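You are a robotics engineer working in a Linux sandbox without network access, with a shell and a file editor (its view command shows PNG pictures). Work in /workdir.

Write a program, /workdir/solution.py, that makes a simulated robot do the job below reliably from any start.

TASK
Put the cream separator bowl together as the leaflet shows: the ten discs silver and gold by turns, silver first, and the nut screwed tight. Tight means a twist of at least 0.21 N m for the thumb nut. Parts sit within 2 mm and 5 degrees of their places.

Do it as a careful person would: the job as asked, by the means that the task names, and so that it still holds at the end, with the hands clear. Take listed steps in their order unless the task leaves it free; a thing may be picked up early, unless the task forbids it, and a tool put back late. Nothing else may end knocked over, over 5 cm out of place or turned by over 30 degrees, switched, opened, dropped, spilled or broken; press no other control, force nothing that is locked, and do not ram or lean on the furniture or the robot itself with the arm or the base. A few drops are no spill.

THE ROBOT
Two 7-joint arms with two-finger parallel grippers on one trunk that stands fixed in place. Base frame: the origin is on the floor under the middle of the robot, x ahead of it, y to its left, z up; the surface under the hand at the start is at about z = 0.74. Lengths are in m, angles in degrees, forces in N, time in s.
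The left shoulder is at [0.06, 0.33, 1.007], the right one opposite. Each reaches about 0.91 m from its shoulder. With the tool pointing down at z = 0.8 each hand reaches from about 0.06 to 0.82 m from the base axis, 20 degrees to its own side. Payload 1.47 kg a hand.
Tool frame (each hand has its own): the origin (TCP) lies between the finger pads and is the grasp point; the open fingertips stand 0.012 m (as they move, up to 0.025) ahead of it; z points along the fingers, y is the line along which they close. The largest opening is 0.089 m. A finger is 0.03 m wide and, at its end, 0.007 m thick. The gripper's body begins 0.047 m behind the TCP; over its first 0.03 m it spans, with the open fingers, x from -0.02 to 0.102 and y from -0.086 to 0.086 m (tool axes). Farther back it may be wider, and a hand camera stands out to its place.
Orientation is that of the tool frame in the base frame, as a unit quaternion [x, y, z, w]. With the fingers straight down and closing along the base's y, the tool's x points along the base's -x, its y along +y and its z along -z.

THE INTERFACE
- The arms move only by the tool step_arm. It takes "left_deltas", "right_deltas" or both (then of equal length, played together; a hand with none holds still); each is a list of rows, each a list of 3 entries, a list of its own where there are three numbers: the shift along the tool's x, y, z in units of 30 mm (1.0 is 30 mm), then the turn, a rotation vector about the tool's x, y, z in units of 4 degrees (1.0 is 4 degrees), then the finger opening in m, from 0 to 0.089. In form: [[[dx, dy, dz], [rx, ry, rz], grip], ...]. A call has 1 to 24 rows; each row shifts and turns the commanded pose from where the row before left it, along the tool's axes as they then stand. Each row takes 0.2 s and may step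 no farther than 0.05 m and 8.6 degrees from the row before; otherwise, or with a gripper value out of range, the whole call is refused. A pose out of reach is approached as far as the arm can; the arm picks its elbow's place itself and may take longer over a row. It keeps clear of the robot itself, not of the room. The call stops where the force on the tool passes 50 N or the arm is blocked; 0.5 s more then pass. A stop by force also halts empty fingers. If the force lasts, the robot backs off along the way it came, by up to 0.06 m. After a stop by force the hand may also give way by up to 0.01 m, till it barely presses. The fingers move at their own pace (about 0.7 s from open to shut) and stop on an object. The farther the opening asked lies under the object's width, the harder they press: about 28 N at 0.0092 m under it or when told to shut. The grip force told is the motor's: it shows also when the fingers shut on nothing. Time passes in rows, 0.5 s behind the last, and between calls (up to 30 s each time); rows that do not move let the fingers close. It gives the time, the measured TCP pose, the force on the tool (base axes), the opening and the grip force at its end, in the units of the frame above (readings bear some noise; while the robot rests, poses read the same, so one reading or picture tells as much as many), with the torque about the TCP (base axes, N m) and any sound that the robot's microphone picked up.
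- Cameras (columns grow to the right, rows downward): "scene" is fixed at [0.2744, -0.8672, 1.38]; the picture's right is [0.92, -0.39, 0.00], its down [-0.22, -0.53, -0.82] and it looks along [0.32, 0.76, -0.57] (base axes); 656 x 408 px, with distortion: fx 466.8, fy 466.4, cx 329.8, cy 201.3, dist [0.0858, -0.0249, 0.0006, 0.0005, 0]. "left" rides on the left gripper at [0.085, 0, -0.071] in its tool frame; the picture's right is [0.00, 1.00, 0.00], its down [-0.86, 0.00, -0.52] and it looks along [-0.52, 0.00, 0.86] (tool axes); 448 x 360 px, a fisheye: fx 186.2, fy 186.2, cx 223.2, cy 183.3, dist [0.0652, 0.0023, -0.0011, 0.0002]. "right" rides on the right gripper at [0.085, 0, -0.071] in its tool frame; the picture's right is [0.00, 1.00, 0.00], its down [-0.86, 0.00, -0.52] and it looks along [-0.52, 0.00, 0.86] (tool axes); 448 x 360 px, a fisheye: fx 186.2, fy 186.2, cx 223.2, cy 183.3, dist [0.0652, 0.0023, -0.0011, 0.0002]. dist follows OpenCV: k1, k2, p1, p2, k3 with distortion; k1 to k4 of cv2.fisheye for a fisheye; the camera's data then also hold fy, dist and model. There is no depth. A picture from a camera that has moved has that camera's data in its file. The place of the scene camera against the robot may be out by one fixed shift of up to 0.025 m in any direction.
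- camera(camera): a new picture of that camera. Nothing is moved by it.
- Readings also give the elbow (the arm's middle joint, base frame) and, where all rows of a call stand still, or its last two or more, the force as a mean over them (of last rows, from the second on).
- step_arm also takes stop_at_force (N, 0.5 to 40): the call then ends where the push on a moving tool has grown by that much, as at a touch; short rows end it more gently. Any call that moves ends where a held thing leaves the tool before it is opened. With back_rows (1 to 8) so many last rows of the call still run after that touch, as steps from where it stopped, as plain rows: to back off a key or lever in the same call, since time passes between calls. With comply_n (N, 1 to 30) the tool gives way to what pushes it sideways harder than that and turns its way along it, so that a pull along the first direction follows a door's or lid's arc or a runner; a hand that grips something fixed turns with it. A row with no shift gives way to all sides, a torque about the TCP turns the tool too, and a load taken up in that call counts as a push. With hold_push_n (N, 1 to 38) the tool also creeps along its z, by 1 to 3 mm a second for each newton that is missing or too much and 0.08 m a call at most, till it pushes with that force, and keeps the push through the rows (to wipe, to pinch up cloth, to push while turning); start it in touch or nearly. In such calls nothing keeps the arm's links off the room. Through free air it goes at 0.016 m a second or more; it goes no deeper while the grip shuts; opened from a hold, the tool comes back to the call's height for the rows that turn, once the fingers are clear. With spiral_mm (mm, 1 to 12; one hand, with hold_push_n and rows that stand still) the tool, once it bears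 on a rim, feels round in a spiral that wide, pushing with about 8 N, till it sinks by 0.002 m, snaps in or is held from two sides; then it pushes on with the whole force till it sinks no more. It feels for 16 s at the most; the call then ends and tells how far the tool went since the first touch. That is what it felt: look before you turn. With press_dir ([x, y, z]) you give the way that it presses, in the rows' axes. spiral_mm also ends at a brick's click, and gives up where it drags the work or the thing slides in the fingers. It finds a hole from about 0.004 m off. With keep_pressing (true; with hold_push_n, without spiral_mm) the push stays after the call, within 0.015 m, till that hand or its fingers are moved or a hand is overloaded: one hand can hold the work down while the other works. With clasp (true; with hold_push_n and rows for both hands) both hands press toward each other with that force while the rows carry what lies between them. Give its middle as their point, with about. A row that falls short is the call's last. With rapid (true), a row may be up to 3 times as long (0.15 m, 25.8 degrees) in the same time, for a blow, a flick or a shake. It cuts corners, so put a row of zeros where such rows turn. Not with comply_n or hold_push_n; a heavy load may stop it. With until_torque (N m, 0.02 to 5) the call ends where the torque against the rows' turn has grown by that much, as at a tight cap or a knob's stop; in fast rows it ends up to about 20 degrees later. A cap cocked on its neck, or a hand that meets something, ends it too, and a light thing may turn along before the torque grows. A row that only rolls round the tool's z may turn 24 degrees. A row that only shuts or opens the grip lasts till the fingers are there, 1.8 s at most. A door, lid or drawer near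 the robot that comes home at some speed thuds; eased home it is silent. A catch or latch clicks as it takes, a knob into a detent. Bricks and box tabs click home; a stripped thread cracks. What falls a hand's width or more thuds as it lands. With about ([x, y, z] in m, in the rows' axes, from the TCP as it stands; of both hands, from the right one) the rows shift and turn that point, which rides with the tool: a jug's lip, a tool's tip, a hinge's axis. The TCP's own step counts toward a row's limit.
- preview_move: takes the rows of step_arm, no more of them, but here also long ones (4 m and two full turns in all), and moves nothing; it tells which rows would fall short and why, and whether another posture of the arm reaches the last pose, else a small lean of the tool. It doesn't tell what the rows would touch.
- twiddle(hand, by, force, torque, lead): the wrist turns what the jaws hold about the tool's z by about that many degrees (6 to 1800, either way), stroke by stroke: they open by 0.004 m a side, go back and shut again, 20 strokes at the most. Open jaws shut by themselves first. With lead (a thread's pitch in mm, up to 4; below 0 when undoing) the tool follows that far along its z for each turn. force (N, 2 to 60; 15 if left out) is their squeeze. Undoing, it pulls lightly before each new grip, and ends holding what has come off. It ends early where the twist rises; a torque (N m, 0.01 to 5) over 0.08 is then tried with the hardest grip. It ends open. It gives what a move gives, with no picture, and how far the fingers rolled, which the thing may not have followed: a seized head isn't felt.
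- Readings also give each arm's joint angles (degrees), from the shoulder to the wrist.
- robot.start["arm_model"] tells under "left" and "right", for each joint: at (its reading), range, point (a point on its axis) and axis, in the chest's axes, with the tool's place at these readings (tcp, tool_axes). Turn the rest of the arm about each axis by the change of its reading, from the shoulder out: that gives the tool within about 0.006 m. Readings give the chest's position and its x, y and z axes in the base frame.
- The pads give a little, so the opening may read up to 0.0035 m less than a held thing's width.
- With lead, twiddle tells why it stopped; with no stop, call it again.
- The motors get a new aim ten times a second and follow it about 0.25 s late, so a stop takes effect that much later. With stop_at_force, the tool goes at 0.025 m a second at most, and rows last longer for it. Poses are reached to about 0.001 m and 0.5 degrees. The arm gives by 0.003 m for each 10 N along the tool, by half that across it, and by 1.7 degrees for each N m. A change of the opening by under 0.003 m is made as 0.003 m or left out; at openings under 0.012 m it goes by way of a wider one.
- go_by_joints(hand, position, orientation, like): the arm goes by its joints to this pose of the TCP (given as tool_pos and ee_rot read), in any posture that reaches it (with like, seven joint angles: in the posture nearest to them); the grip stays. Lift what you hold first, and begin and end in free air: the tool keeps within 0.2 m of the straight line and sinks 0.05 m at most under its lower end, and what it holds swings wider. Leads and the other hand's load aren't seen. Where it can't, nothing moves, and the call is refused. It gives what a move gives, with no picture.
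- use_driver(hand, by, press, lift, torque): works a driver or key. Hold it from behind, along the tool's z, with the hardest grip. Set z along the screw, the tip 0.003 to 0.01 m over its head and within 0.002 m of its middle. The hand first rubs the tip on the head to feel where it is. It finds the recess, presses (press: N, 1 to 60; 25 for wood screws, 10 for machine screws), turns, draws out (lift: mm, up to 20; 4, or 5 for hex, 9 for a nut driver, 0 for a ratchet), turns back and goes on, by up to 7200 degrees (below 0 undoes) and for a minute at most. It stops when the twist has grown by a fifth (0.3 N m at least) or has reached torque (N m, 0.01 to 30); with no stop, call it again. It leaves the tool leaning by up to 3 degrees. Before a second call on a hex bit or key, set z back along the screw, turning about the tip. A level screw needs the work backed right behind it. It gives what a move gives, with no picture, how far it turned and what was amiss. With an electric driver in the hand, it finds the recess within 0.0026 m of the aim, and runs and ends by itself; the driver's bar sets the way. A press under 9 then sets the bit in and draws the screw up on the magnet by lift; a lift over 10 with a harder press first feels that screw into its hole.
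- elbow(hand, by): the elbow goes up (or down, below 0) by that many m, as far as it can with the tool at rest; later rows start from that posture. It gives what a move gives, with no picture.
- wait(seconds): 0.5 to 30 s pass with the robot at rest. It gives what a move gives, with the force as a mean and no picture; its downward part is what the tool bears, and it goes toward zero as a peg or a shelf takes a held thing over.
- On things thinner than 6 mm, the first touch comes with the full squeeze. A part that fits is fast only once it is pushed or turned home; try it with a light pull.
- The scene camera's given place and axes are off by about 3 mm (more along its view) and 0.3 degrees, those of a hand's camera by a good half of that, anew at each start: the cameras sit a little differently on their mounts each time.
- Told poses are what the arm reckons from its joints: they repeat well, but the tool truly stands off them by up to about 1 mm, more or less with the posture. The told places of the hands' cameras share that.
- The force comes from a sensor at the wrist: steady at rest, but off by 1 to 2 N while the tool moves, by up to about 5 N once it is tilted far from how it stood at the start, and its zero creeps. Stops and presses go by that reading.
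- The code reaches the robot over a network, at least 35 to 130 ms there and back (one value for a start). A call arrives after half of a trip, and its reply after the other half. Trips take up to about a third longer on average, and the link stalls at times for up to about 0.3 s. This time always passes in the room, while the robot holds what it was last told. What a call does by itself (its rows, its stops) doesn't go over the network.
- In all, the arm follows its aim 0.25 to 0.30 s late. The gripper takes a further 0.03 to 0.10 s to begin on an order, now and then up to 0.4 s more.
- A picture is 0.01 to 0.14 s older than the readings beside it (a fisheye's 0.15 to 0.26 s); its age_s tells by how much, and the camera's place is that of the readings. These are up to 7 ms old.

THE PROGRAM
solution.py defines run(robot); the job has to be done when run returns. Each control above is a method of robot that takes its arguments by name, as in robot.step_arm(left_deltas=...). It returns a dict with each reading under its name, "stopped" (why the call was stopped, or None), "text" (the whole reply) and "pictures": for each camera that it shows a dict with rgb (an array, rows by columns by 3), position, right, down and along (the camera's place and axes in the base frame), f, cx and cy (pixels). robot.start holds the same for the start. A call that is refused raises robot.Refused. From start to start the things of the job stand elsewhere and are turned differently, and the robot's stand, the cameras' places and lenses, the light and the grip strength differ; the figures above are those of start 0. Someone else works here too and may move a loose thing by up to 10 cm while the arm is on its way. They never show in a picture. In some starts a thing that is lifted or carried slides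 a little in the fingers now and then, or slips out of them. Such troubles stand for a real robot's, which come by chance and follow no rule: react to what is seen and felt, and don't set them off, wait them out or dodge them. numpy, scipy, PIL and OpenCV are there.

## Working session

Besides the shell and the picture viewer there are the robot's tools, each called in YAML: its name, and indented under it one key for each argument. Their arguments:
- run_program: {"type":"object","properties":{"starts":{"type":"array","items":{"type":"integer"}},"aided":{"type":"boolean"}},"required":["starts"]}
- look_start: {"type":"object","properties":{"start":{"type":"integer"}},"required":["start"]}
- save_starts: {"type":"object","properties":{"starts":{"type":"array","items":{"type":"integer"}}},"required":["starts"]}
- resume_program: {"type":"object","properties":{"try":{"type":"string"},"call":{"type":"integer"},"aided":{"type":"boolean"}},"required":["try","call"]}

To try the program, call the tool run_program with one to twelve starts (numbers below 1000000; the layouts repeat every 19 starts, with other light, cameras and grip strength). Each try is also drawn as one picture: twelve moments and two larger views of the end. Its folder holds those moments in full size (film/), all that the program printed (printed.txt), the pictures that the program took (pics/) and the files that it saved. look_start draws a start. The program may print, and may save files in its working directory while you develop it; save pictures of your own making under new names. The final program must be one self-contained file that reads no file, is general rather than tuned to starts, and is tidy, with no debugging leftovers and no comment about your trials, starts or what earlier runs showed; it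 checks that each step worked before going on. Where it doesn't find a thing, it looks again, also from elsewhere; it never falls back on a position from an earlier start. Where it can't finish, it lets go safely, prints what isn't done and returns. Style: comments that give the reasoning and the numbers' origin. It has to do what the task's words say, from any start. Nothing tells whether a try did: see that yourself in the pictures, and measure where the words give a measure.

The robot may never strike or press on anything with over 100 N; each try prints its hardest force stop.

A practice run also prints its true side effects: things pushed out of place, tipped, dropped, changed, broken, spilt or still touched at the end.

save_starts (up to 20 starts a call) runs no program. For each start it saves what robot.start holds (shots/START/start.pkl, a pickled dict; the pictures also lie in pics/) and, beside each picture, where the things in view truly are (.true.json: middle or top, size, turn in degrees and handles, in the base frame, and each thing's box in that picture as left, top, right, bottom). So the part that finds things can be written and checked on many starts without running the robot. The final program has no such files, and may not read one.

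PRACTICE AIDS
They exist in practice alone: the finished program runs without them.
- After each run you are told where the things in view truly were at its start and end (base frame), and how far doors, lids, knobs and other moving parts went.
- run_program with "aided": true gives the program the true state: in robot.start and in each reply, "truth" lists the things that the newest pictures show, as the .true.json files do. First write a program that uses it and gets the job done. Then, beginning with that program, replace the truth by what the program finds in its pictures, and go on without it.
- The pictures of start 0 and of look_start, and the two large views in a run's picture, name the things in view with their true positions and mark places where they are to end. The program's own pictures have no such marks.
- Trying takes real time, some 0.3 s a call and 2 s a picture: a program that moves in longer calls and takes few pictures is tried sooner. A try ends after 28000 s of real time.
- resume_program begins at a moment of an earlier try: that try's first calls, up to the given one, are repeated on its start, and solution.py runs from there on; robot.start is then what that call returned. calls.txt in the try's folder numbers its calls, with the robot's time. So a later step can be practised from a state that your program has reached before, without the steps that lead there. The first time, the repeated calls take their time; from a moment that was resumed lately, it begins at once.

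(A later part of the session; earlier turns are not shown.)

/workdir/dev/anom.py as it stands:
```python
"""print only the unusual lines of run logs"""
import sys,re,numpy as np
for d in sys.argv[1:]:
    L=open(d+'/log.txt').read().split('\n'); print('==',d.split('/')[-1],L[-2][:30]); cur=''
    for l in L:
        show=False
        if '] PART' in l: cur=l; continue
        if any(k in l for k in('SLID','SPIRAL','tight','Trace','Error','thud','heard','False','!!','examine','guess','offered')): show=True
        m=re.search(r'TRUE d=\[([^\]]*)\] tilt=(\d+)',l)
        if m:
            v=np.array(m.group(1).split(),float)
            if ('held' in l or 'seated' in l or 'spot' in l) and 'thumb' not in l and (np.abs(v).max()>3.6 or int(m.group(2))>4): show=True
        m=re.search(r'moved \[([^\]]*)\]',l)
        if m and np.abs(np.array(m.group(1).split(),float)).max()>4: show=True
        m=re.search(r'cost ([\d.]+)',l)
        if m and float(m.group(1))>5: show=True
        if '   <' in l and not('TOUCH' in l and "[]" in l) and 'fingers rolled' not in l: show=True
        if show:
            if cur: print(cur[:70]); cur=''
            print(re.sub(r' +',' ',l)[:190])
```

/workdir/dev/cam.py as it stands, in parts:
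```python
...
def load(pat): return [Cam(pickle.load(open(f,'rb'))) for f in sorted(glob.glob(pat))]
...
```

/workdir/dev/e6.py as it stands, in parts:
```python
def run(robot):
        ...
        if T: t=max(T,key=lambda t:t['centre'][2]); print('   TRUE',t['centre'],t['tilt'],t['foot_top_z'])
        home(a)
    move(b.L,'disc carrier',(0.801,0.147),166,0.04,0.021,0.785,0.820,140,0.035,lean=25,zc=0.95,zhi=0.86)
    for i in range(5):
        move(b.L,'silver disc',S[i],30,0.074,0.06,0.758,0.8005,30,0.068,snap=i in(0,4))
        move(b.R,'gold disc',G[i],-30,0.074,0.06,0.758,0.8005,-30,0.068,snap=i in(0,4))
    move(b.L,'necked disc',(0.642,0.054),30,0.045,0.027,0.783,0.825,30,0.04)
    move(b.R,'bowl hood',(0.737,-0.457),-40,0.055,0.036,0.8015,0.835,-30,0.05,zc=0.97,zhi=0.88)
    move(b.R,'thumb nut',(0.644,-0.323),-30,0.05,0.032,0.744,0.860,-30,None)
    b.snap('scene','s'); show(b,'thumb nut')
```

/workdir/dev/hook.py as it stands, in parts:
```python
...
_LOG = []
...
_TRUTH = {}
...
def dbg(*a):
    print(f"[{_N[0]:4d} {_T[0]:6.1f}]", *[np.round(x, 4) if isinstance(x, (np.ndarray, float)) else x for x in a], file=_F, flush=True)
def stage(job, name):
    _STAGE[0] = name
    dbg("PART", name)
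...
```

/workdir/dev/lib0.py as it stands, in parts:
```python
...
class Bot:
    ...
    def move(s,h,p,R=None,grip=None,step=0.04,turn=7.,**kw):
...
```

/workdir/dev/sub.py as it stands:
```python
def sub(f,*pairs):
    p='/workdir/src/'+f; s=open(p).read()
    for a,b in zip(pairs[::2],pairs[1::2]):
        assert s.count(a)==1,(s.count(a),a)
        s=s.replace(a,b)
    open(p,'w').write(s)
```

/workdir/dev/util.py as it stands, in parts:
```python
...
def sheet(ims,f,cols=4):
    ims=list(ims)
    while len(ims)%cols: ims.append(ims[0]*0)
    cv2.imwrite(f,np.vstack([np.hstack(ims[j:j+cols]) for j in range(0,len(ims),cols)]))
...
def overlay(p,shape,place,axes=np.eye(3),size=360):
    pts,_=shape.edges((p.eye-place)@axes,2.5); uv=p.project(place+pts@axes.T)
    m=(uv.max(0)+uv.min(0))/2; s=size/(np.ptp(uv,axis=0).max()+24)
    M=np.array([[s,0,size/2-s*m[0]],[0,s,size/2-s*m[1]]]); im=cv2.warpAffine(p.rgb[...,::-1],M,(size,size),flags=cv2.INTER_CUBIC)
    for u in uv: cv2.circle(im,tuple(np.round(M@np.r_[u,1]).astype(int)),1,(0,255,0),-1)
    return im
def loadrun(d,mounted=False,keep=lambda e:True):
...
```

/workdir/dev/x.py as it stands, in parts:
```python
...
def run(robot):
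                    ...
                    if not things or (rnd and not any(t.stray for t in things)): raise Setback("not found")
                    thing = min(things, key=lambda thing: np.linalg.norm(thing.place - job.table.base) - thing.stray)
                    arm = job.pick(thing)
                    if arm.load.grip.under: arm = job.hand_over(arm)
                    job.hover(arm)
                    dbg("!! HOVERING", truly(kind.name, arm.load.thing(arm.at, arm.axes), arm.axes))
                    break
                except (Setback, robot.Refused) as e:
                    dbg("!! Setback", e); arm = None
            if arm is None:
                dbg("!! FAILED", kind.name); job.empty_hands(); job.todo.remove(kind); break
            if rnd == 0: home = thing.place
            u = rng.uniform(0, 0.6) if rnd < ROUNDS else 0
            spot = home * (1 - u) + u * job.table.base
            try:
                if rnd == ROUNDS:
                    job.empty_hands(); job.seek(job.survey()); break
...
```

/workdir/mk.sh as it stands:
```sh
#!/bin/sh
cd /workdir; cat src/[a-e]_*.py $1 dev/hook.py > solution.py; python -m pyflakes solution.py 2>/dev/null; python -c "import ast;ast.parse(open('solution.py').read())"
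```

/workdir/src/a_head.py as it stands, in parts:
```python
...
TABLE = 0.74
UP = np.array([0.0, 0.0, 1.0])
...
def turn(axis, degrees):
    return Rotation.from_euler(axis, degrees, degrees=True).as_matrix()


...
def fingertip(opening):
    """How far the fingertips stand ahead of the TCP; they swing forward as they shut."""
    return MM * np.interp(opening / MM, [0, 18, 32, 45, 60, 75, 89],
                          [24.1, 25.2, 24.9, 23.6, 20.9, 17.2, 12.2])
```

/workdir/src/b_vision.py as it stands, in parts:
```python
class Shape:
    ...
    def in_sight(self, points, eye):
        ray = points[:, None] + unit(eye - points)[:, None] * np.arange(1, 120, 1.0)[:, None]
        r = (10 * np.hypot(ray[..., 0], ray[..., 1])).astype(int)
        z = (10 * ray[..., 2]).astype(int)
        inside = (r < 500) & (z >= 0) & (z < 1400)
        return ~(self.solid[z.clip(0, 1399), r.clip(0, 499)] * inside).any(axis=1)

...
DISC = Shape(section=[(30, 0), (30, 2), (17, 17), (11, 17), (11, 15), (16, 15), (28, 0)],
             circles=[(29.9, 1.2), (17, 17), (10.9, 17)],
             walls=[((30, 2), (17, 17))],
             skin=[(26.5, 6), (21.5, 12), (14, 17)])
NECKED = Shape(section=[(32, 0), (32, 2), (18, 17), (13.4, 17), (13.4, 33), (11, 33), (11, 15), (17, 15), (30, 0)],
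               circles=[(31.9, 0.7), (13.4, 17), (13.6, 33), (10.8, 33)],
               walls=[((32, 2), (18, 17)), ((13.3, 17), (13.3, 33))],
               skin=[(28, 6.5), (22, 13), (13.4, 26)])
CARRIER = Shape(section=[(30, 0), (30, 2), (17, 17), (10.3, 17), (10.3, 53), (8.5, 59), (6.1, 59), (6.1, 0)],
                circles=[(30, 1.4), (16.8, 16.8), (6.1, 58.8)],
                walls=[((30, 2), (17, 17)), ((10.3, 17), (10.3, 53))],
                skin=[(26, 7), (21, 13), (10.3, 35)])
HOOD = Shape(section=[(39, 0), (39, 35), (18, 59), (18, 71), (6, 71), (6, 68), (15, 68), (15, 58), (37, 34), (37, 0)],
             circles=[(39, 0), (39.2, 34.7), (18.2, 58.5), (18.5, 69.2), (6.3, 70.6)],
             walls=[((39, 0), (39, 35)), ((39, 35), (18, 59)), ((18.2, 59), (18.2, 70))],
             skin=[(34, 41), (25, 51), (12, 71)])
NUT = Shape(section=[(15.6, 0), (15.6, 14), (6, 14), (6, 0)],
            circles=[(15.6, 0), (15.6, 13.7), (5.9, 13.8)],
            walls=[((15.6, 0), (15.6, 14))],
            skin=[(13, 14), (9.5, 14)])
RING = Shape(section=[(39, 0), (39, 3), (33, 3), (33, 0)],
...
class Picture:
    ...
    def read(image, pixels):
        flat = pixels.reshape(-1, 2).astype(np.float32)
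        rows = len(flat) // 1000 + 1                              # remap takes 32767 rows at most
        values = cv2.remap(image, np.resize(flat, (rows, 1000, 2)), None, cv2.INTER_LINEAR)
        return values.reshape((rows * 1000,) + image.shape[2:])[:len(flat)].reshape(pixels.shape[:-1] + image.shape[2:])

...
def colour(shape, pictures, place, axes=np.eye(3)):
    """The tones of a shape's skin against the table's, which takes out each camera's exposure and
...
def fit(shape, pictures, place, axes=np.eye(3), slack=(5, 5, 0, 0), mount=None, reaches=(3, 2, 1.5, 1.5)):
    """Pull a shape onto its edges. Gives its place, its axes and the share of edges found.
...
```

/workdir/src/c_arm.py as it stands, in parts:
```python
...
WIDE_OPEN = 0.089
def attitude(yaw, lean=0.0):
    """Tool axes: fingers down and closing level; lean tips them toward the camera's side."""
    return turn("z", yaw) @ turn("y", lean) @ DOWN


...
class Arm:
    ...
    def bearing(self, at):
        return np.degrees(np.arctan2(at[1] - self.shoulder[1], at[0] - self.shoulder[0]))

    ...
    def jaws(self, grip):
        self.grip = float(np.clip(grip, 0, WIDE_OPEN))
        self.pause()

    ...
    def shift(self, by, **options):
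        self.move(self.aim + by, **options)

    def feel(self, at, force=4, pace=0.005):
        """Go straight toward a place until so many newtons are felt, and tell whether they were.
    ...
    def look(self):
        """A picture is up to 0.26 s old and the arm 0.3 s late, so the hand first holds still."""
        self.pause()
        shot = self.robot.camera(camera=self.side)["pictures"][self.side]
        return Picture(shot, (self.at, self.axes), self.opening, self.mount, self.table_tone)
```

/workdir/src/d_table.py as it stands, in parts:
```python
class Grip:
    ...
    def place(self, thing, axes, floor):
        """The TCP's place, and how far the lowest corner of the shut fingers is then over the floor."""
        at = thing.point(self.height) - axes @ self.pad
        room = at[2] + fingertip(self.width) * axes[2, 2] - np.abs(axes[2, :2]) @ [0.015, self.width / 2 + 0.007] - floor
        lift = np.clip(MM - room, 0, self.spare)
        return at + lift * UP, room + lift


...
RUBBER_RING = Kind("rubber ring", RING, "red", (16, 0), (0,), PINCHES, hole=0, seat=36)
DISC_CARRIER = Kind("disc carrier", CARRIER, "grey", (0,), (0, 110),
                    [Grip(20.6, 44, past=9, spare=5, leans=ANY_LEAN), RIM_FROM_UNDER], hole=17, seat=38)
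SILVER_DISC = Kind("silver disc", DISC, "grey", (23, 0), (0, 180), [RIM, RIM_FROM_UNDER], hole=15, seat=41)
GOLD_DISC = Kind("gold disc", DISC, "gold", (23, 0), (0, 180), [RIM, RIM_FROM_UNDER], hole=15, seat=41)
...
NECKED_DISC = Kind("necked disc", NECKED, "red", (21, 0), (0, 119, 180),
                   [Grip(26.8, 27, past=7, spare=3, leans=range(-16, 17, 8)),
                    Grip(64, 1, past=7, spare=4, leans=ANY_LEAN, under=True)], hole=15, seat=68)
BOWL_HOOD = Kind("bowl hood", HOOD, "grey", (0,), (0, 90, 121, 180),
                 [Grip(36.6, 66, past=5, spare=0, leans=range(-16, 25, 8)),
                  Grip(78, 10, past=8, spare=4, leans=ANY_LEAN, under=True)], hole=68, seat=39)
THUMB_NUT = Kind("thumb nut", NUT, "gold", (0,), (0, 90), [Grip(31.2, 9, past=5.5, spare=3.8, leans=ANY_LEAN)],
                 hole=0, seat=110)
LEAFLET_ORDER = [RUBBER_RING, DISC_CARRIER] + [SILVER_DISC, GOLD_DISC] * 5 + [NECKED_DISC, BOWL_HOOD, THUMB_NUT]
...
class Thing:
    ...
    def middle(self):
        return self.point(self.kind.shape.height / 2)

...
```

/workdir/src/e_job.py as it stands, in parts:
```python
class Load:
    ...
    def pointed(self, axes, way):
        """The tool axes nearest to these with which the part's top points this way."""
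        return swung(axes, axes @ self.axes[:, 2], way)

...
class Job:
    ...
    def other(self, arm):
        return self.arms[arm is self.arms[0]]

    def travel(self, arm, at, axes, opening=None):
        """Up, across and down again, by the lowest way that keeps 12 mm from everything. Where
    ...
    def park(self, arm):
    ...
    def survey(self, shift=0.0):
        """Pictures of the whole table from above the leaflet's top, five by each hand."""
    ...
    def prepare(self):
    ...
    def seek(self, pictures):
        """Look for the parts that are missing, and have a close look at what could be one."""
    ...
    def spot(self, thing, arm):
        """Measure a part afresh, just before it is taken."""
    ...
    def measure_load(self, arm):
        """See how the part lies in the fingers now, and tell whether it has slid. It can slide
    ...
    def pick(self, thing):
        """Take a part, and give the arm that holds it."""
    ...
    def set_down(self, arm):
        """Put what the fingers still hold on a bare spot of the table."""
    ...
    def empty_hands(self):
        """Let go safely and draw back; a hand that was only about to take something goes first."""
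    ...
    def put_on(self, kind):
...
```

View /workdir/runs/026_start67/film.png

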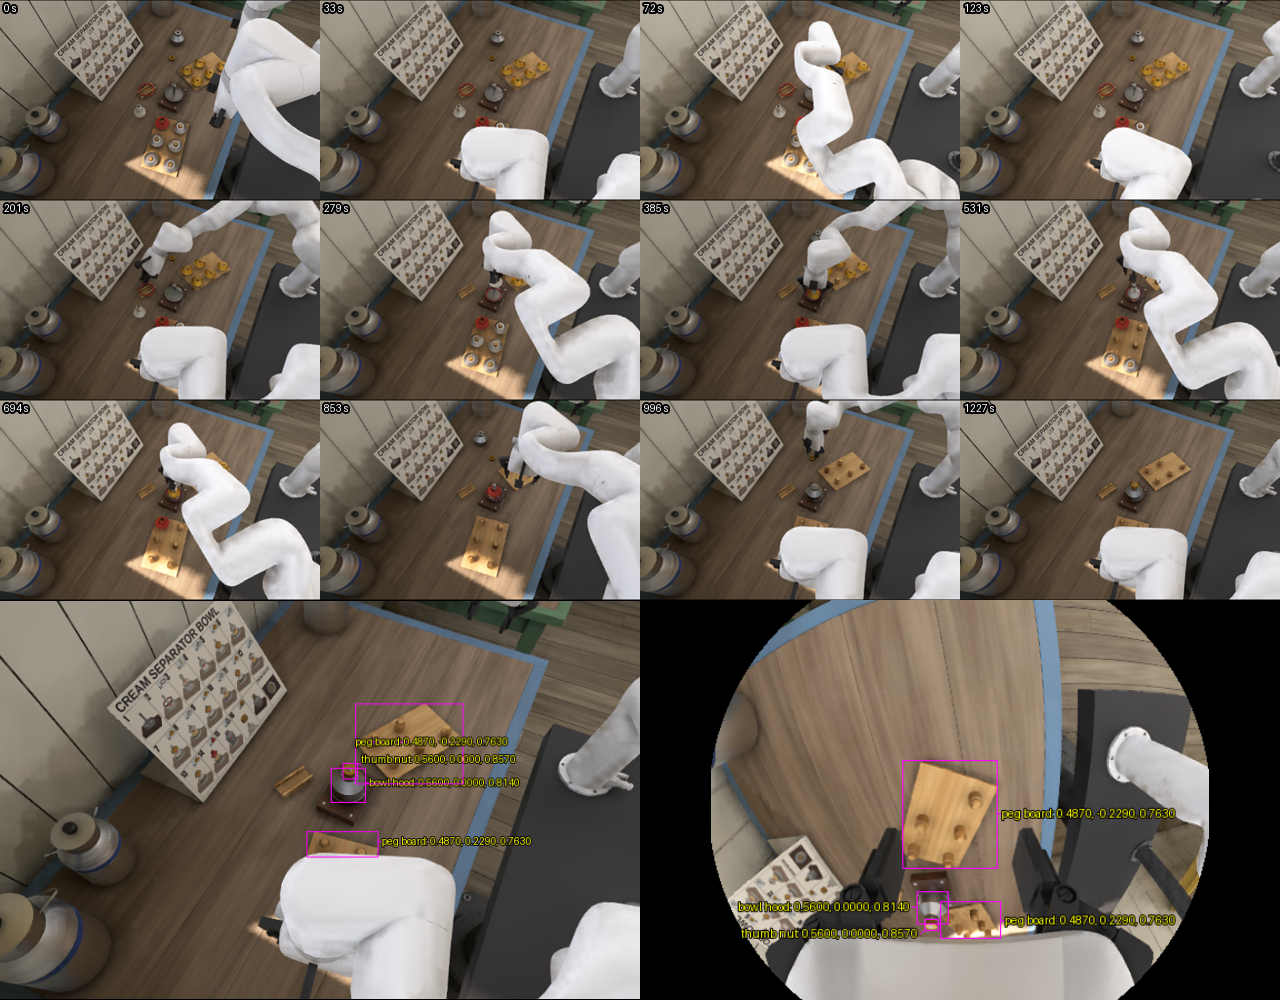

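```bash
cd /workdir; cp solution.py old/sol_v2_clean.py; ls runs/026_start67 runs/026_start67/pics | head -30; ls runs/026_start67/pics | wc -l; grep -n "camera" runs/026_start67/calls.txt | tail -50 | cut -c1-100 | head -60; du -sh runs/026_start67; df -h /workdir | tail -1
```

```text
runs/026_start67:
calls.txt
film
film.png
pics
printed.txt
solution.py

runs/026_start67/pics:
000_left.json
000_left.png
000_right.json
000_right.png
000_scene.json
000_scene.png
007_left.json
007_left.png
011_left.json
011_left.png
014_left.json
014_left.png
018_left.json
018_left.png
021_left.json
021_left.png
026_right.json
026_right.png
030_right.json
030_right.png
033_right.json
236
433:433 629.8 s camera
442:442 638.5 s camera
448:448 647.6 s camera
458:458 659.1 s camera
465:465 670.6 s camera
474:474 679.3 s camera
485:485 694.0 s camera
489:489 697.0 s camera
499:499 708.5 s camera
506:506 720.0 s camera
511:511 725.0 s camera
522:522 739.3 s camera
529:529 747.8 s camera
536:536 759.8 s camera
542:542 765.8 s camera
553:553 778.3 s camera
561:561 790.5 s camera
568:568 802.2 s camera
577:577 811.1 s camera
587:587 826.0 s camera
590:590 828.8 s camera
593:593 831.4 s camera
596:596 834.0 s camera
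602:602 842.6 s camera
605:605 846.0 s camera
608:608 849.2 s camera
611:611 852.8 s camera
614:614 855.9 s camera
618:618 860.2 s camera
621:621 863.5 s camera
624:624 866.7 s camera
627:627 870.3 s camera
630:630 873.5 s camera
635:635 899.2 s camera
639:639 902.7 s camera
643:643 906.2 s camera
647:647 909.7 s camera
651:651 921.7 s camera
660:660 930.4 s camera
671:671 945.7 s camera
685:685 964.9 s camera
697:697 981.6 s camera
702:702 990.1 s camera
711:711 999.0 s camera
722:722 1012.7 s camera
729:729 1020.6 s camera
734:734 1029.9 s camera
740:740 1099.5 s camera
749:749 1168.6 s camera
753:753 1218.3 s camera
31M	runs/026_start67
/dev/vda        252G  1.8G   80G   3% /
```

```bash
cd /workdir; sed -n '555,600p' runs/026_start67/calls.txt | cut -c1-110 | grep -v "step_arm" ; python - <<'EOF'
import cv2,numpy as np,glob
fs=[glob.glob(f'/workdir/runs/026_start67/pics/{n}_*.png') for n in (561,568,577,587,651,660)]
print(fs)
ims=[cv2.imread(f[0]) for f in fs if f]
cv2.imwrite('/workdir/v/a.png',np.vstack([np.hstack(ims[:3]),np.hstack(ims[3:6])]))
EOF
```

```text
561 790.5 s camera
568 802.2 s camera
577 811.1 s camera
587 826.0 s camera
590 828.8 s camera
593 831.4 s camera
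596 834.0 s camera
[[], [], [], [], [], ['/workdir/runs/026_start67/pics/660_left.png']]Traceback (most recent call last):
  File "<stdin>", line 5, in <module>
    return _nx.concatenate(arrs, 1, dtype=dtype, casting=casting)
           ~~~~~~~~~~~~~~~^^^^^^^^^^^^^^^^^^^^^^^^^^^^^^^^^^^^^^^
ValueError: need at least one array to concatenate
```

View /workdir/v/a.png

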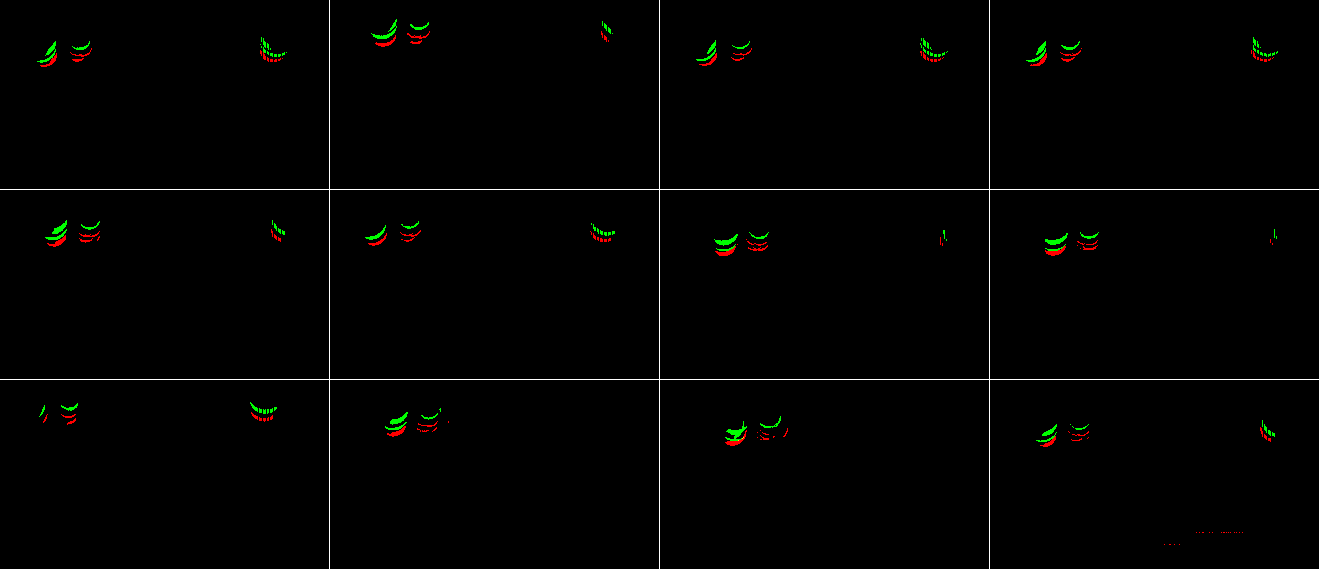

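```bash
cd /workdir; ls runs/026_start67/pics/*.png | tail -42 | xargs -n1 basename | tr '\n' ' '; grep camera runs/026_start67/calls.txt | wc -l;  ls runs/026_start67/pics/*.png | wc -l; head -5 runs/026_start67/calls.txt
```

```text
548_left.png 555_right.png 560_right.png 572_right.png 579_right.png 586_left.png 592_left.png 604_left.png 612_left.png 619_right.png 629_right.png 639_left.png 642_left.png 645_left.png 648_left.png 654_left.png 657_left.png 660_left.png 663_left.png 667_left.png 671_right.png 674_right.png 677_right.png 680_right.png 683_right.png 689_right.png 693_right.png 697_right.png 701_right.png 705_right.png 714_right.png 726_right.png 740_right.png 752_right.png 757_right.png 767_right.png 778_right.png 785_right.png 790_right.png 797_right.png 807_right.png 811_right.png 115
118
1 5.3 s go_by_joints
2 10.6 s go_by_joints
3 11.5 s step_arm
4 12.4 s step_arm
5 12.5 s camera
```

```bash
cd /workdir; python - <<'EOF'
import cv2,numpy as np,glob
fs=[glob.glob(f'/workdir/runs/026_start67/pics/{n}_*.png') for n in (619,629,705,714,726,740)]
ims=[cv2.imread(f[0]) for f in fs if f]
cv2.imwrite('/workdir/v/a.png',np.vstack([np.hstack(ims[:3]),np.hstack(ims[3:6])]))
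EOF
```

```text
(no output)
```

View /workdir/v/a.png

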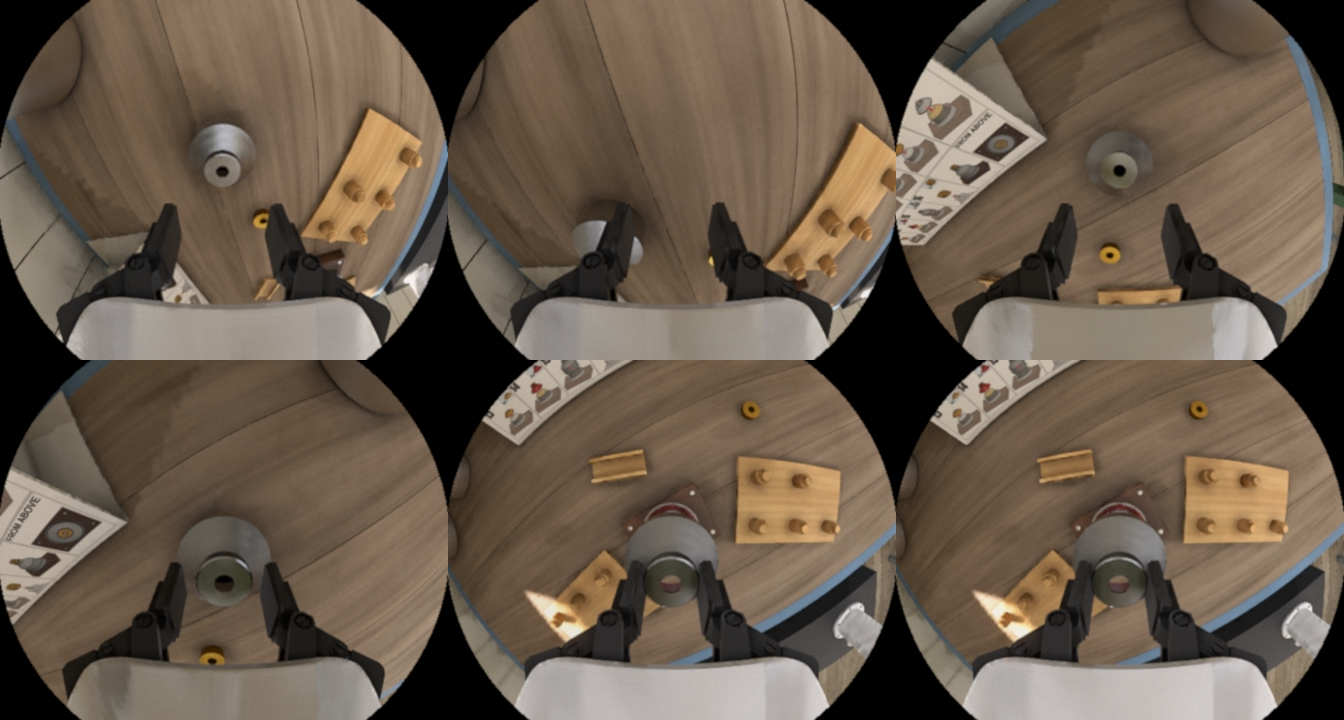

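```bash
cd /workdir; cat > dev/under.py <<'EOF'
def run(robot):
    job = Job(robot); job.prepare()
    T = job.table
    if MODE == "under":
        for kind in (GOLD_DISC, SILVER_DISC, NECKED_DISC, DISC_CARRIER, BOWL_HOOD, THUMB_NUT):
            stage(job, kind.name)
            try:
                thing = min((t for t in T.things if t.kind is kind), key=lambda t: np.linalg.norm(t.place - T.base))
                giver = job.pick(thing); taker = job.other(giver)
                meeting, across = np.array([0.46, 0.0, 1.0]), np.array([0.0, taker.sign, 0.0])
                job.travel(giver, meeting - 0.15 * across, attitude(90 * giver.sign))
                axes = giver.load.pointed(attitude(90 * giver.sign, 90), -across)
                giver.move(meeting - axes @ giver.load.place, axes, pace=0.03)
                job.measure_load(giver)
                th = giver.load.thing(giver.at, giver.axes)
                taker.grip = WIDE_OPEN
                taker.move(meeting + 0.25 * across, attitude(180))
                ax = attitude(90 * taker.sign, 90) @ turn("z", -90 * taker.sign)
                for off in ([-0.0, 0, -0.05], [-0.06, 0, -0.05], [-0.04, 0.05, -0.06]):
                    taker.move(meeting + ax @ off, ax); taker.look(); _LOG[-1]["thing"] = (kind.name, th.place, th.axes)
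                taker.move(meeting + 0.25 * across, attitude(180)); job.park(taker)
                giver.move(meeting - 0.25 * across, attitude(90 * giver.sign))
                job.empty_hands()
                job.seek(job.survey())
            except Setback as e:
                dbg("!! Setback", e); job.empty_hands()
    else:
        nut = [t for t in T.things if t.kind is THUMB_NUT][0]
        arm = job.pick(nut); job.set_down(arm); spot = arm.load.thing(arm.at, arm.axes); spot.axes = np.eye(3); spot.place[2] = TABLE
        arm.load = None; arm.jaws(0.06); arm.shift(0.1 * UP)
        yaw = arm.bearing(spot.place) + 90
        pad = np.array([0, 0, fingertip(0.031) - 0.009])
        c = spot.middle() + 0.004 * UP
        for k, (z0, z1) in enumerate(((0.007, 0.0156), (0.0156, 0.007))):
            a0, a1 = attitude(yaw, 55 if k == 0 else 45), attitude(yaw, -35 if k == 0 else -45)
            c0 = np.r_[c[:2], TABLE + z0]
            up = 0.011 if k == 0 else 0.004
            arm.move(c0 + 0.06 * UP - a0 @ pad, a0); arm.feel(c0 + up * UP - a0 @ pad); arm.jaws(0.02); dbg("grip", arm.opening)
            rel = (c0 - arm.at) @ arm.axes
            arm.move(c0 + 0.05 * UP - a0 @ rel); arm.move(c0 + 0.05 * UP - a1 @ rel, a1)
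            arm.feel(np.r_[c[:2], TABLE + z1] - a1 @ rel); arm.jaws(0.06); arm.shift(0.08 * UP); arm.look()
            dbg("!!", [t for t in _TRUTH["now"] if t["name"] == "thumb nut"])
        T.traces[THUMB_NUT] = [c[:2]]
        job.empty_hands(); job.seek(job.survey())
        job.todo = [RUBBER_RING, BOWL_HOOD, THUMB_NUT]
        for kind in list(job.todo):
            stage(job, kind.name); job.put_on(kind); job.todo.pop(0)
        job.empty_hands()
EOF
printf 'MODE="under"\n' > dev/x.py; cat dev/under.py >> dev/x.py
sed -i 's/    if MODE == "under":/    if abs(robot.start["left_tool_pos"][0] * 1e4) % 2 < 1 or MODE == "under":/' dev/x.py
sed -i 's/    if abs(robot.start.*/    if MODE == "under":/' dev/x.py; ./mk.sh dev/x.py
```

```text
(no output)
```

run_program:
  starts: [41]
  aided: true

```text
start 41: the program ran to its end; ended at 1075 s after 624 calls; force stops 0; side effects: none; picture: runs/027_start41/film.png
truly, at the start (base frame, m): rubber ring middle [0.704, -0.086, 0.757], turned -100.0 degrees; disc carrier middle [0.737, 0.27, 0.769], turned 10.0 degrees; silver disc middle [0.503, 0.243, 0.771], turned -73.0 degrees; gold disc middle [0.53, -0.212, 0.771], turned -112.0 degrees; silver disc middle [0.528, 0.16, 0.771], turned -73.0 degrees; gold disc middle [0.497, -0.292, 0.771], turned -112.0 degrees; silver disc middle [0.552, 0.078, 0.771], turned -73.0 degrees; gold disc middle [0.464, -0.371, 0.771], turned -112.0 degrees; silver disc middle [0.584, 0.266, 0.771], turned -73.0 degrees; gold disc middle [0.608, -0.244, 0.771], turned -112.0 degrees; silver disc middle [0.608, 0.184, 0.771], turned -73.0 degrees; gold disc middle [0.575, -0.324, 0.771], turned -112.0 degrees; necked disc middle [0.633, 0.102, 0.777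], turned -73.0 degrees; bowl hood middle [0.75, -0.211, 0.775], turned 62.0 degrees; thumb nut middle [0.782, -0.353, 0.747], turned -43.0 degrees; peg board middle [0.536, -0.308, 0.763], turned -112.0 degrees
truly, at the end (base frame, m): rubber ring middle [0.704, -0.086, 0.757], turned -100.0 degrees; disc carrier middle [0.419, 0.112, 0.769], turned 174.0 degrees; silver disc middle [0.503, 0.243, 0.771], turned -73.0 degrees; gold disc middle [0.391, -0.231, 0.748], turned 37.0 degrees; silver disc middle [0.528, 0.16, 0.771], turned -73.0 degrees; gold disc middle [0.497, -0.292, 0.771], turned -112.0 degrees; silver disc middle [0.392, 0.228, 0.748], turned 137.0 degrees; gold disc middle [0.464, -0.371, 0.771], turned -112.0 degrees; silver disc middle [0.584, 0.267, 0.771], turned -73.0 degrees; gold disc middle [0.608, -0.244, 0.771], turned -112.0 degrees; silver disc middle [0.608, 0.184, 0.771], turned -73.0 degrees; gold disc middle [0.575, -0.324, 0.771], turned -112.0 degrees; necked disc middle [0.448, 0.351, 0.757], turned 90.0 degrees; bowl hood middle [0.449, -0.105, 0.775], turned -74.0 degrees; thumb nut middle [0.33, -0.325, 0.747], turned -178.0 degrees; peg board middle [0.536, -0.308, 0.763], turned -112.0 degrees
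```

```bash
cd /workdir; printf 'MODE="flip"\n' > dev/x.py; cat dev/under.py >> dev/x.py; ./mk.sh dev/x.py
```

```text
(no output)
```

run_program:
  starts: [41]
  aided: true

```text
start 41: the program ran to its end; ended at 5934 s after 985 calls; force stops 0; side effects: none; picture: runs/028_start41/film.png
truly, at the start (base frame, m): rubber ring middle [0.704, -0.086, 0.757], turned -100.0 degrees; disc carrier middle [0.737, 0.27, 0.769], turned 10.0 degrees; silver disc middle [0.503, 0.243, 0.771], turned -73.0 degrees; gold disc middle [0.53, -0.212, 0.771], turned -112.0 degrees; silver disc middle [0.528, 0.16, 0.771], turned -73.0 degrees; gold disc middle [0.497, -0.292, 0.771], turned -112.0 degrees; silver disc middle [0.552, 0.078, 0.771], turned -73.0 degrees; gold disc middle [0.464, -0.371, 0.771], turned -112.0 degrees; silver disc middle [0.584, 0.266, 0.771], turned -73.0 degrees; gold disc middle [0.608, -0.244, 0.771], turned -112.0 degrees; silver disc middle [0.608, 0.184, 0.771], turned -73.0 degrees; gold disc middle [0.575, -0.324, 0.771], turned -112.0 degrees; necked disc middle [0.633, 0.102, 0.777], turned -73.0 degrees; bowl hood middle [0.75, -0.211, 0.775], turned 62.0 degrees; thumb nut middle [0.782, -0.353, 0.747], turned -43.0 degrees; peg board middle [0.536, -0.308, 0.763], turned -112.0 degrees
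truly, at the end (base frame, m): rubber ring middle [0.61, -0.049, 0.777], turned -102.0 degrees; disc carrier middle [0.737, 0.27, 0.769], turned 10.0 degrees; silver disc middle [0.503, 0.243, 0.771], turned -73.0 degrees; gold disc middle [0.53, -0.212, 0.771], turned -112.0 degrees; silver disc middle [0.528, 0.16, 0.771], turned -73.0 degrees; gold disc middle [0.497, -0.292, 0.771], turned -112.0 degrees; silver disc middle [0.552, 0.078, 0.771], turned -73.0 degrees; gold disc middle [0.464, -0.371, 0.771], turned -112.0 degrees; silver disc middle [0.584, 0.266, 0.771], turned -73.0 degrees; gold disc middle [0.608, -0.244, 0.771], turned -112.0 degrees; silver disc middle [0.608, 0.184, 0.771], turned -73.0 degrees; gold disc middle [0.575, -0.324, 0.771], turned -112.0 degrees; necked disc middle [0.633, 0.102, 0.777], turned -73.0 degrees; bowl hood middle [0.61, -0.049, 0.814], turned 82.0 degrees; thumb nut middle [0.61, -0.05, 0.857], turned -154.0 degrees; ring rest middle [0.702, -0.085, 0.748], turned -100.0 degrees
Setback: the thumb nut won't come tight.
Setback: the thumb nut won't come tight.
Setback: the thumb nut won't come tight.
Setback: the thumb nut won't come tight.
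Setback: the thumb nut won't come tight.
Setback: the thumb nut won't come tight.
Setback: the thumb nut won't come tight.
Setback: the thumb nut won't come tight.
CRASH ^
  File "solution.py", line 1468, in run
    stage(job, kind.name); job.put_on(kind); job.todo.pop(0)
                           ~~~~~~~~~~^^^^^^
  File "solution.py", line 1402, in put_on
    raise Setback(f"the {kind.name} couldn't be put on")
<run_path>.Setback: the thumb nut couldn't be put on
```

```bash
cd /workdir; grep -n "!!\|grip\|rolled\|seated\|down\|PART" runs/028_start41/log.txt | cut -c1-330 | head -40
```

```text
23:[  87  162.5]   grip 0.0319 [0.  0.  0.1]
27:[  97  187.7] grip 0.0312
28:[ 104  198.9] !! [{'name': 'thumb nut', 'centre': [0.7, -0.345, 0.756], 'size': [0.032, 0.032, 0.014], 'yaw': -2.0, 'tilt': 90, 'foot_top_z': [0.734, 0.779]}]
29:[ 107  207.2] grip 0.0316
31:[ 114  219.1] !! []
37:[ 165  284.7] PART rubber ring
43:[ 201  325.8]   grip 0.0065 [ 0.3 -0.1  0.1]
49:[ 216  345.1]   down True foot-seat 14.7 [ 0.2 -0.4 -0.2] 0.0065 None
51:[ 231  360.7]   seated rubber ring True [ 1.1 -0.4 -0.2] [ 0.9 -0.8] 0.8663 [-0.57  0.67 -0.07] None
52:[ 231  360.7] PART bowl hood
56:[ 246  383.1]   grip 0.0367 [ 0.4 -0.7  0.1]
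60:[ 260  404.5]   down True foot-seat -0.5 [ 0.4 -0.4  2.7] 0.0367 None
61:[ 263  406.9]   seated bowl hood True [-0.1 -0.3  0.7] [-0.1 -0.3] 0.7173 [-0.2  -0.1  -0.14] None
62:[ 264  408.7] PART thumb nut
66:[ 283  427.8]   grip 0.0319 [ 0.  -0.2  0.6]
70:[ 296  445.4]   down True foot-seat 6.6 [ 0.5 -0.1 -0.4] 0.0319 TRUE d=[ 1.3  0.2 -0.4] tilt=180
71:[ 299  447.4]   seated thumb nut True [ 0.4  0.5 -0. ] [-0.4 -0.6] 0.7741 [-0.25  0.11  0.74] None
72:[ 304  456.1]   seated thumb nut True [ 0.2  0.2 -0.1] [0.7 0. ] 0.8187 [-0.    0.08  0.76] None
73:[ 311  526.5]    < right  ['fingers rolled: 1060.0', 'strokes: 7'] [0.6102, -0.0486, 0.8769] [0.6, 0.0, 0.2] 0.0473
74:[ 313  527.4]   seated thumb nut True [0.1 0.3 0.4] [ 0.1 -0.2] 0.7571 [-0.42  0.13  0.74] TRUE d=[ 0.  -0.5  0. ] tilt=180
75:[ 320  594.4]    < right  ['fingers rolled: 910.0', 'strokes: 6'] [0.6101, -0.049, 0.8778] [0.1, -0.1, 0.0] 0.0473
76:[ 322  595.3]   seated thumb nut True [0.2 0.2 0.2] [ 0.1 -0.1] 0.7894 [-0.26  0.1   0.71] TRUE d=[ 0.  -0.5  0. ] tilt=180
77:[ 329  662.2]    < right  ['fingers rolled: 900.0', 'strokes: 6'] [0.6096, -0.0491, 0.8816] [0.1, 0.1, 0.1] 0.0473
78:[ 331  663.0]   seated thumb nut True [-0.7 -0.1  0.3] [ 0.1 -0.6] 0.7958 [-0.25  0.1   0.72] TRUE d=[ 0.  -1.5  0. ] tilt=180
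79:[ 338  730.2]    < right  ['fingers rolled: 900.0', 'strokes: 6'] [0.6097, -0.0494, 0.8804] [0.4, -0.3, -0.1] 0.0473
80:[ 340  731.1]   seated thumb nut True [-0.9 -0.9  0. ] [ 0.1 -0.1] 0.7982 [-0.23  0.1   0.73] TRUE d=[ 0.  -1.5  0. ] tilt=180
81:[ 347  797.9]    < right  ['fingers rolled: 900.0', 'strokes: 6'] [0.6097, -0.0499, 0.8806] [-0.1, 0.0, 0.1] 0.0473
82:[ 349  798.8]   seated thumb nut True [-0.3 -0.5  0.1] [-0.2 -0.5] 0.806 [-0.17  0.1   0.73] TRUE d=[ 0.  -1.5  0. ] tilt=180
83:[ 354  864.0]    < right  ['fingers rolled: 900.0', 'strokes: 6'] [0.6101, -0.0494, 0.8802] [0.3, -0.3, -0.1] 0.0473
84:[ 356  864.9]   seated thumb nut True [ 0.4 -0.1  0.3] [ 0.3 -0.7] 0.7995 [-0.25  0.1   0.72] TRUE d=[ 1.  -1.5  0. ] tilt=180
85:[ 362  931.1]    < right  ['fingers rolled: 900.0', 'strokes: 6'] [0.6092, -0.0496, 0.8792] [0.6, -0.3, -0.1] 0.0473
86:[ 364  931.9]   seated thumb nut True [-0.5  0.1 -0. ] [-0.3 -0.2] 0.8052 [-0.28  0.1   0.72] TRUE d=[-1.  -0.5  0. ] tilt=180
87:[ 366  994.7]    < right  ['fingers rolled: 900.0', 'strokes: 6'] [0.6099, -0.0504, 0.8785] [0.6, -0.1, 0.1] 0.0473
88:[ 368  995.6]   seated thumb nut True [ 0.  -0.5  0.1] [ 0.1 -0.6] 0.8043 [-0.23  0.09  0.71] TRUE d=[ 0.  -1.5  0. ] tilt=180
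89:[ 375 1062.4]    < right  ['fingers rolled: 900.0', 'strokes: 6'] [0.6096, -0.0496, 0.8788] [0.6, -0.3, 0.4] 0.0473
90:[ 377 1063.3]   seated thumb nut True [-0.4 -0.6 -0.2] [-0.7 -0.5] 0.8017 [-0.19  0.09  0.7 ] TRUE d=[-1.  -1.5  0. ] tilt=180
91:[ 380 1125.9]    < right  ['fingers rolled: 890.0', 'strokes: 6'] [0.6098, -0.0502, 0.8783] [0.6, -0.3, 0.2] 0.0473
92:[ 380 1125.9] !! Setback the thumb nut won't come tight
94:[ 396 1145.3]   seated thumb nut True [-0.2 -0.7 -0.6] [-0.4  0.1] 0.8728 [-0.03  0.1   0.75] TRUE d=[ 0.  -1.5  0. ] tilt=180
95:[ 400 1150.5]   seated thumb nut True [-0.5 -0.9 -0.4] [ 0.5 -0.1] 0.8077 [-0.03  0.08  0.77] TRUE d=[ 0.  -1.5  0. ] tilt=180
```

```bash
cd /workdir; python dev/anom.py runs/027_start41 | grep -v "guess\|examine" | cut -c1-170; cat > dev/u1.py <<'EOF'
exec(open('/workdir/dev/util.py').read())
P=loadrun('runs/027_start41',mounted=True,keep=lambda e:'thing' in e)
K={k.name:k for k in LEAFLET_ORDER}
ims=[]
for p in P:
    n,pl,ax=p.e['thing']; s=K[n].shape
    pl,ax,l=fit(s,[p],pl,ax,(2,2,2,2))
    print(n,round(l,2),colour(s,[p],pl,ax).round(2))
    if n!='silver disc': ims.append(overlay(p,s,pl,ax,size=260))
sheet(ims,'v/a.png',cols=6)
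EOF
python dev/u1.py
```

```text
== 027_start41 [ 624 1075.1] cpu 187.7197
[  68  119.0] PART gold disc
[ 94 177.7] held [0.6 0.1 2.4] tilt [-0.7 0.4 0. ] 0.772 0.0592 TRUE d=[0.5 0.4 0. ] tilt=90
[ 164  281.4] PART silver disc
[ 192 326.2] held [ 0.5 0.9 -2.3] tilt [-1.2 1. 0. ] 0.7057 0.0595 SLID TRUE d=[-0. 0.5 -1. ] tilt=90
[ 262  432.5] PART necked disc
[ 279 467.1] held [ 0.9 1.2 -2.5] tilt [4.7 0.4 0.2] 0.6847 0.0264 SLID TRUE d=[-2.4 -0.1 -0.5] tilt=90
[ 346  588.8] PART disc carrier
[ 372 631.6] held [-0.1 0.9 -2.1] tilt [-0.1 -0.2 0. ] 0.8328 0.0208 TRUE d=[-1.4 0.3 0.5] tilt=90
[ 441  749.9] PART bowl hood
[ 463 792.4] held [0.5 0.1 1. ] tilt [21.4 0.8 1. ] 0.7147 0.0367 SLID TRUE d=[-11.2 -0.6 -0.5] tilt=68
[ 529  918.3] PART thumb nut
[ 557 967.7] held [2. 0. 0.6] tilt [-0.6 -0.1 0.2] 0.7306 0.0319 TRUE d=[ 1. 0.2 -1.3] tilt=90
gold disc 0.78 [0. 0. 0.]
gold disc 0.88 [0. 0. 0.]
gold disc 0.86 [0. 0. 0.]
silver disc 0.55 [0. 0. 0.]
silver disc 0.71 [0. 0. 0.]
silver disc 0.63 [0. 0. 0.]
necked disc 0.82 [0. 0. 0.]
necked disc 0.87 [0. 0. 0.]
necked disc 0.86 [0. 0. 0.]
disc carrier 0.29 [0. 0. 0.]
disc carrier 0.46 [0. 0. 0.]
disc carrier 0.49 [0. 0. 0.]
bowl hood 0.76 [0. 0. 0.]
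bowl hood 0.7 [0. 0. 0.]
bowl hood 0.68 [0. 0. 0.]
thumb nut 0.62 [0. 0. 0.]
thumb nut 0.8 [0. 0. 0.]
thumb nut 0.72 [0. 0. 0.]
```

View /workdir/v/a.png

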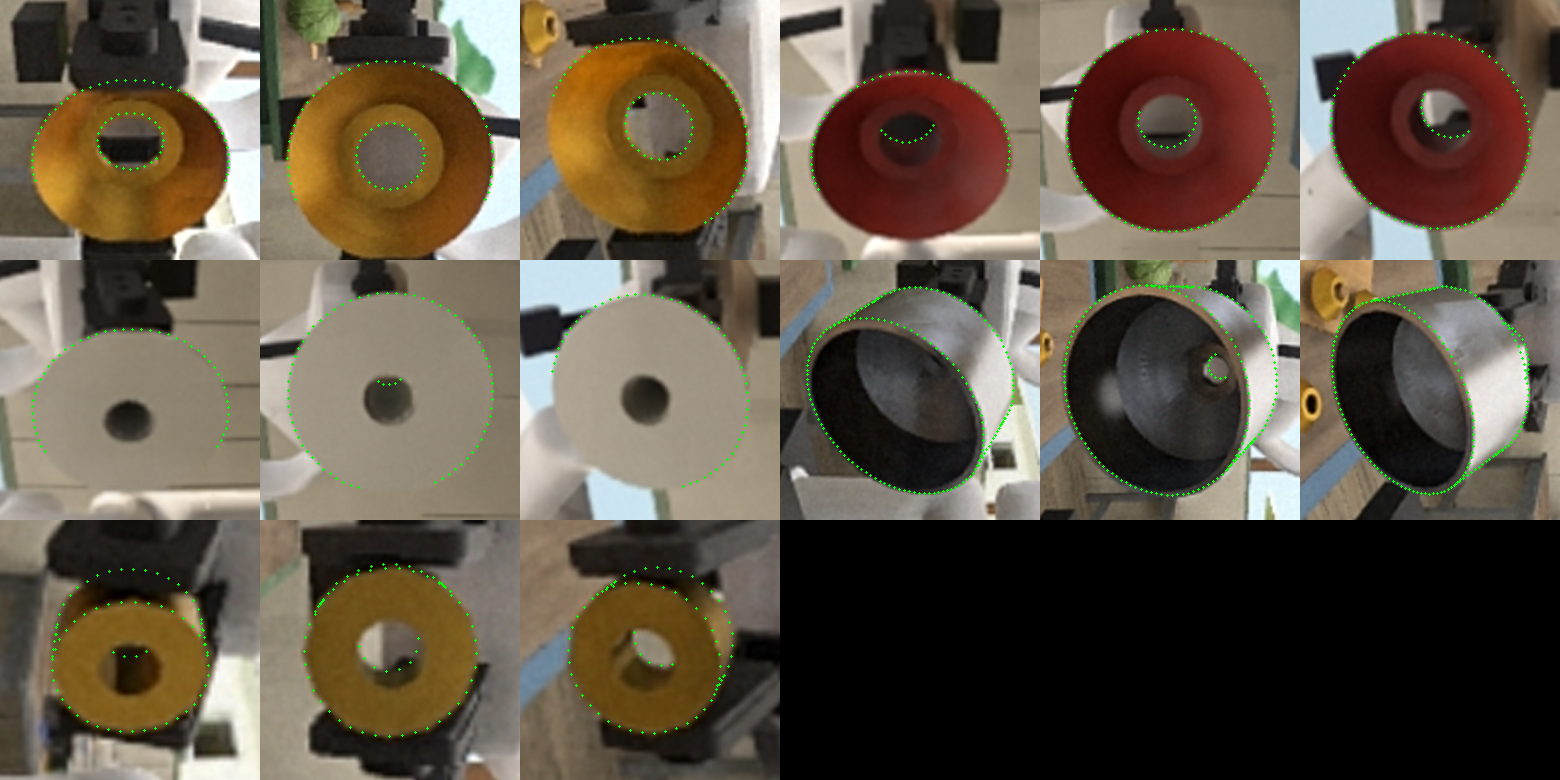

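```bash
cd /workdir; cat dev/sub.py; python - <<'EOF'
exec(open('dev/sub.py').read())
sub('b_vision.py',
"skin=[(26.5, 6), (21.5, 12), (14, 17)])", "skin=[(26.5, 6), (21.5, 12), (14, 17), (22, 7.5)])",
"skin=[(28, 6.5), (22, 13), (13.4, 26)])", "skin=[(28, 6.5), (22, 13), (13.4, 26), (23.5, 7.5)])",
"circles=[(30, 1.4), (16.8, 16.8), (6.1, 58.8)],", "circles=[(30, 1.4), (16.8, 16.8), (6.1, 58.8), (6.1, 0)],",
"skin=[(26, 7), (21, 13), (10.3, 35)])", "skin=[(26, 7), (21, 13), (10.3, 35), (18, 0)])",
"circles=[(39, 0), (39.2, 34.7), (18.2, 58.5), (18.5, 69.2), (6.3, 70.6)],", "circles=[(39, 0), (39.2, 34.7), (18.2, 58.5), (18.5, 69.2), (6.3, 70.6), (36.8, 0)],",
"skin=[(34, 41), (25, 51), (12, 71)])", "skin=[(34, 41), (25, 51), (12, 71), (26, 46)])",
"circles=[(15.6, 0), (15.6, 13.7), (5.9, 13.8)],", "circles=[(15.6, 0), (15.6, 13.7), (5.9, 13.8), (5.9, 0.2)],",
"skin=[(13, 14), (9.5, 14)])", "skin=[(13, 14), (9.5, 14), (13, 0), (9.5, 0)])",
)
EOF
cat > dev/u2.py <<'EOF'
exec(open('/workdir/dev/util.py').read())
# leaks: underside points that count as seen from above
for nm,s,ring in (('hood rim',HOOD,(36.8,0)),('hood skin',HOOD,(26,46)),('disc skin',DISC,(22,7.5)),('necked skin',NECKED,(23.5,7.5)),('nut',NUT,(5.9,.2)),('carrier',CARRIER,(6.1,0))):
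    a=np.arange(48)*np.pi/24; p=np.c_[ring[0]*np.cos(a),ring[0]*np.sin(a),np.full(48,ring[1])]
    print(nm,[int(s.in_sight(p,150*np.array([np.cos(np.radians(e)),0,np.sin(np.radians(e))])).sum()) for e in (85,70,55,40,25,10,-30,-60)])
EOF
python dev/u2.py; python dev/u1.py | tr '\n' ';'
```

```text
def sub(f,*pairs):
    p='/workdir/src/'+f; s=open(p).read()
    for a,b in zip(pairs[::2],pairs[1::2]):
        assert s.count(a)==1,(s.count(a),a)
        s=s.replace(a,b)
    open(p,'w').write(s)
hood rim [0, 0, 0, 0, 0, 0, 48, 48]
hood skin [0, 0, 0, 0, 0, 0, 11, 41]
disc skin [0, 0, 0, 7, 9, 0, 33, 48]
necked skin [0, 0, 0, 0, 0, 0, 35, 48]
nut [45, 21, 13, 0, 0, 0, 48, 48]
carrier [25, 0, 0, 0, 0, 0, 48, 48]
gold disc 0.78 [-0.64  0.32  0.74];gold disc 0.88 [-0.67  0.32  0.89];gold disc 0.86 [-0.82  0.37  1.18];silver disc 0.55 [-0.63 -0.09 -0.11];silver disc 0.71 [-0.41 -0.12 -0.14];silver disc 0.63 [-0.35 -0.11 -0.15];necked disc 0.82 [-1.2   0.98 -0.04];necked disc 0.87 [-1.26  0.98 -0.02];necked disc 0.86 [-1.16  0.86 -0.12];disc carrier 0.39 [ 0.13 -0.12 -0.09];disc carrier 0.53 [ 0.17 -0.12 -0.11];disc carrier 0.55 [ 0.25 -0.13 -0.12];bowl hood 0.76 [-0.56 -0.11 -0.19];bowl hood 0.77 [-0.68 -0.15 -0.2 ];bowl hood 0.77 [-0.28 -0.12 -0.21];thumb nut 0.66 [-0.28  0.12  0.79];thumb nut 0.8 [-0.4   0.11  0.75];thumb nut 0.71 [-0.57  0.14  0.87];
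```

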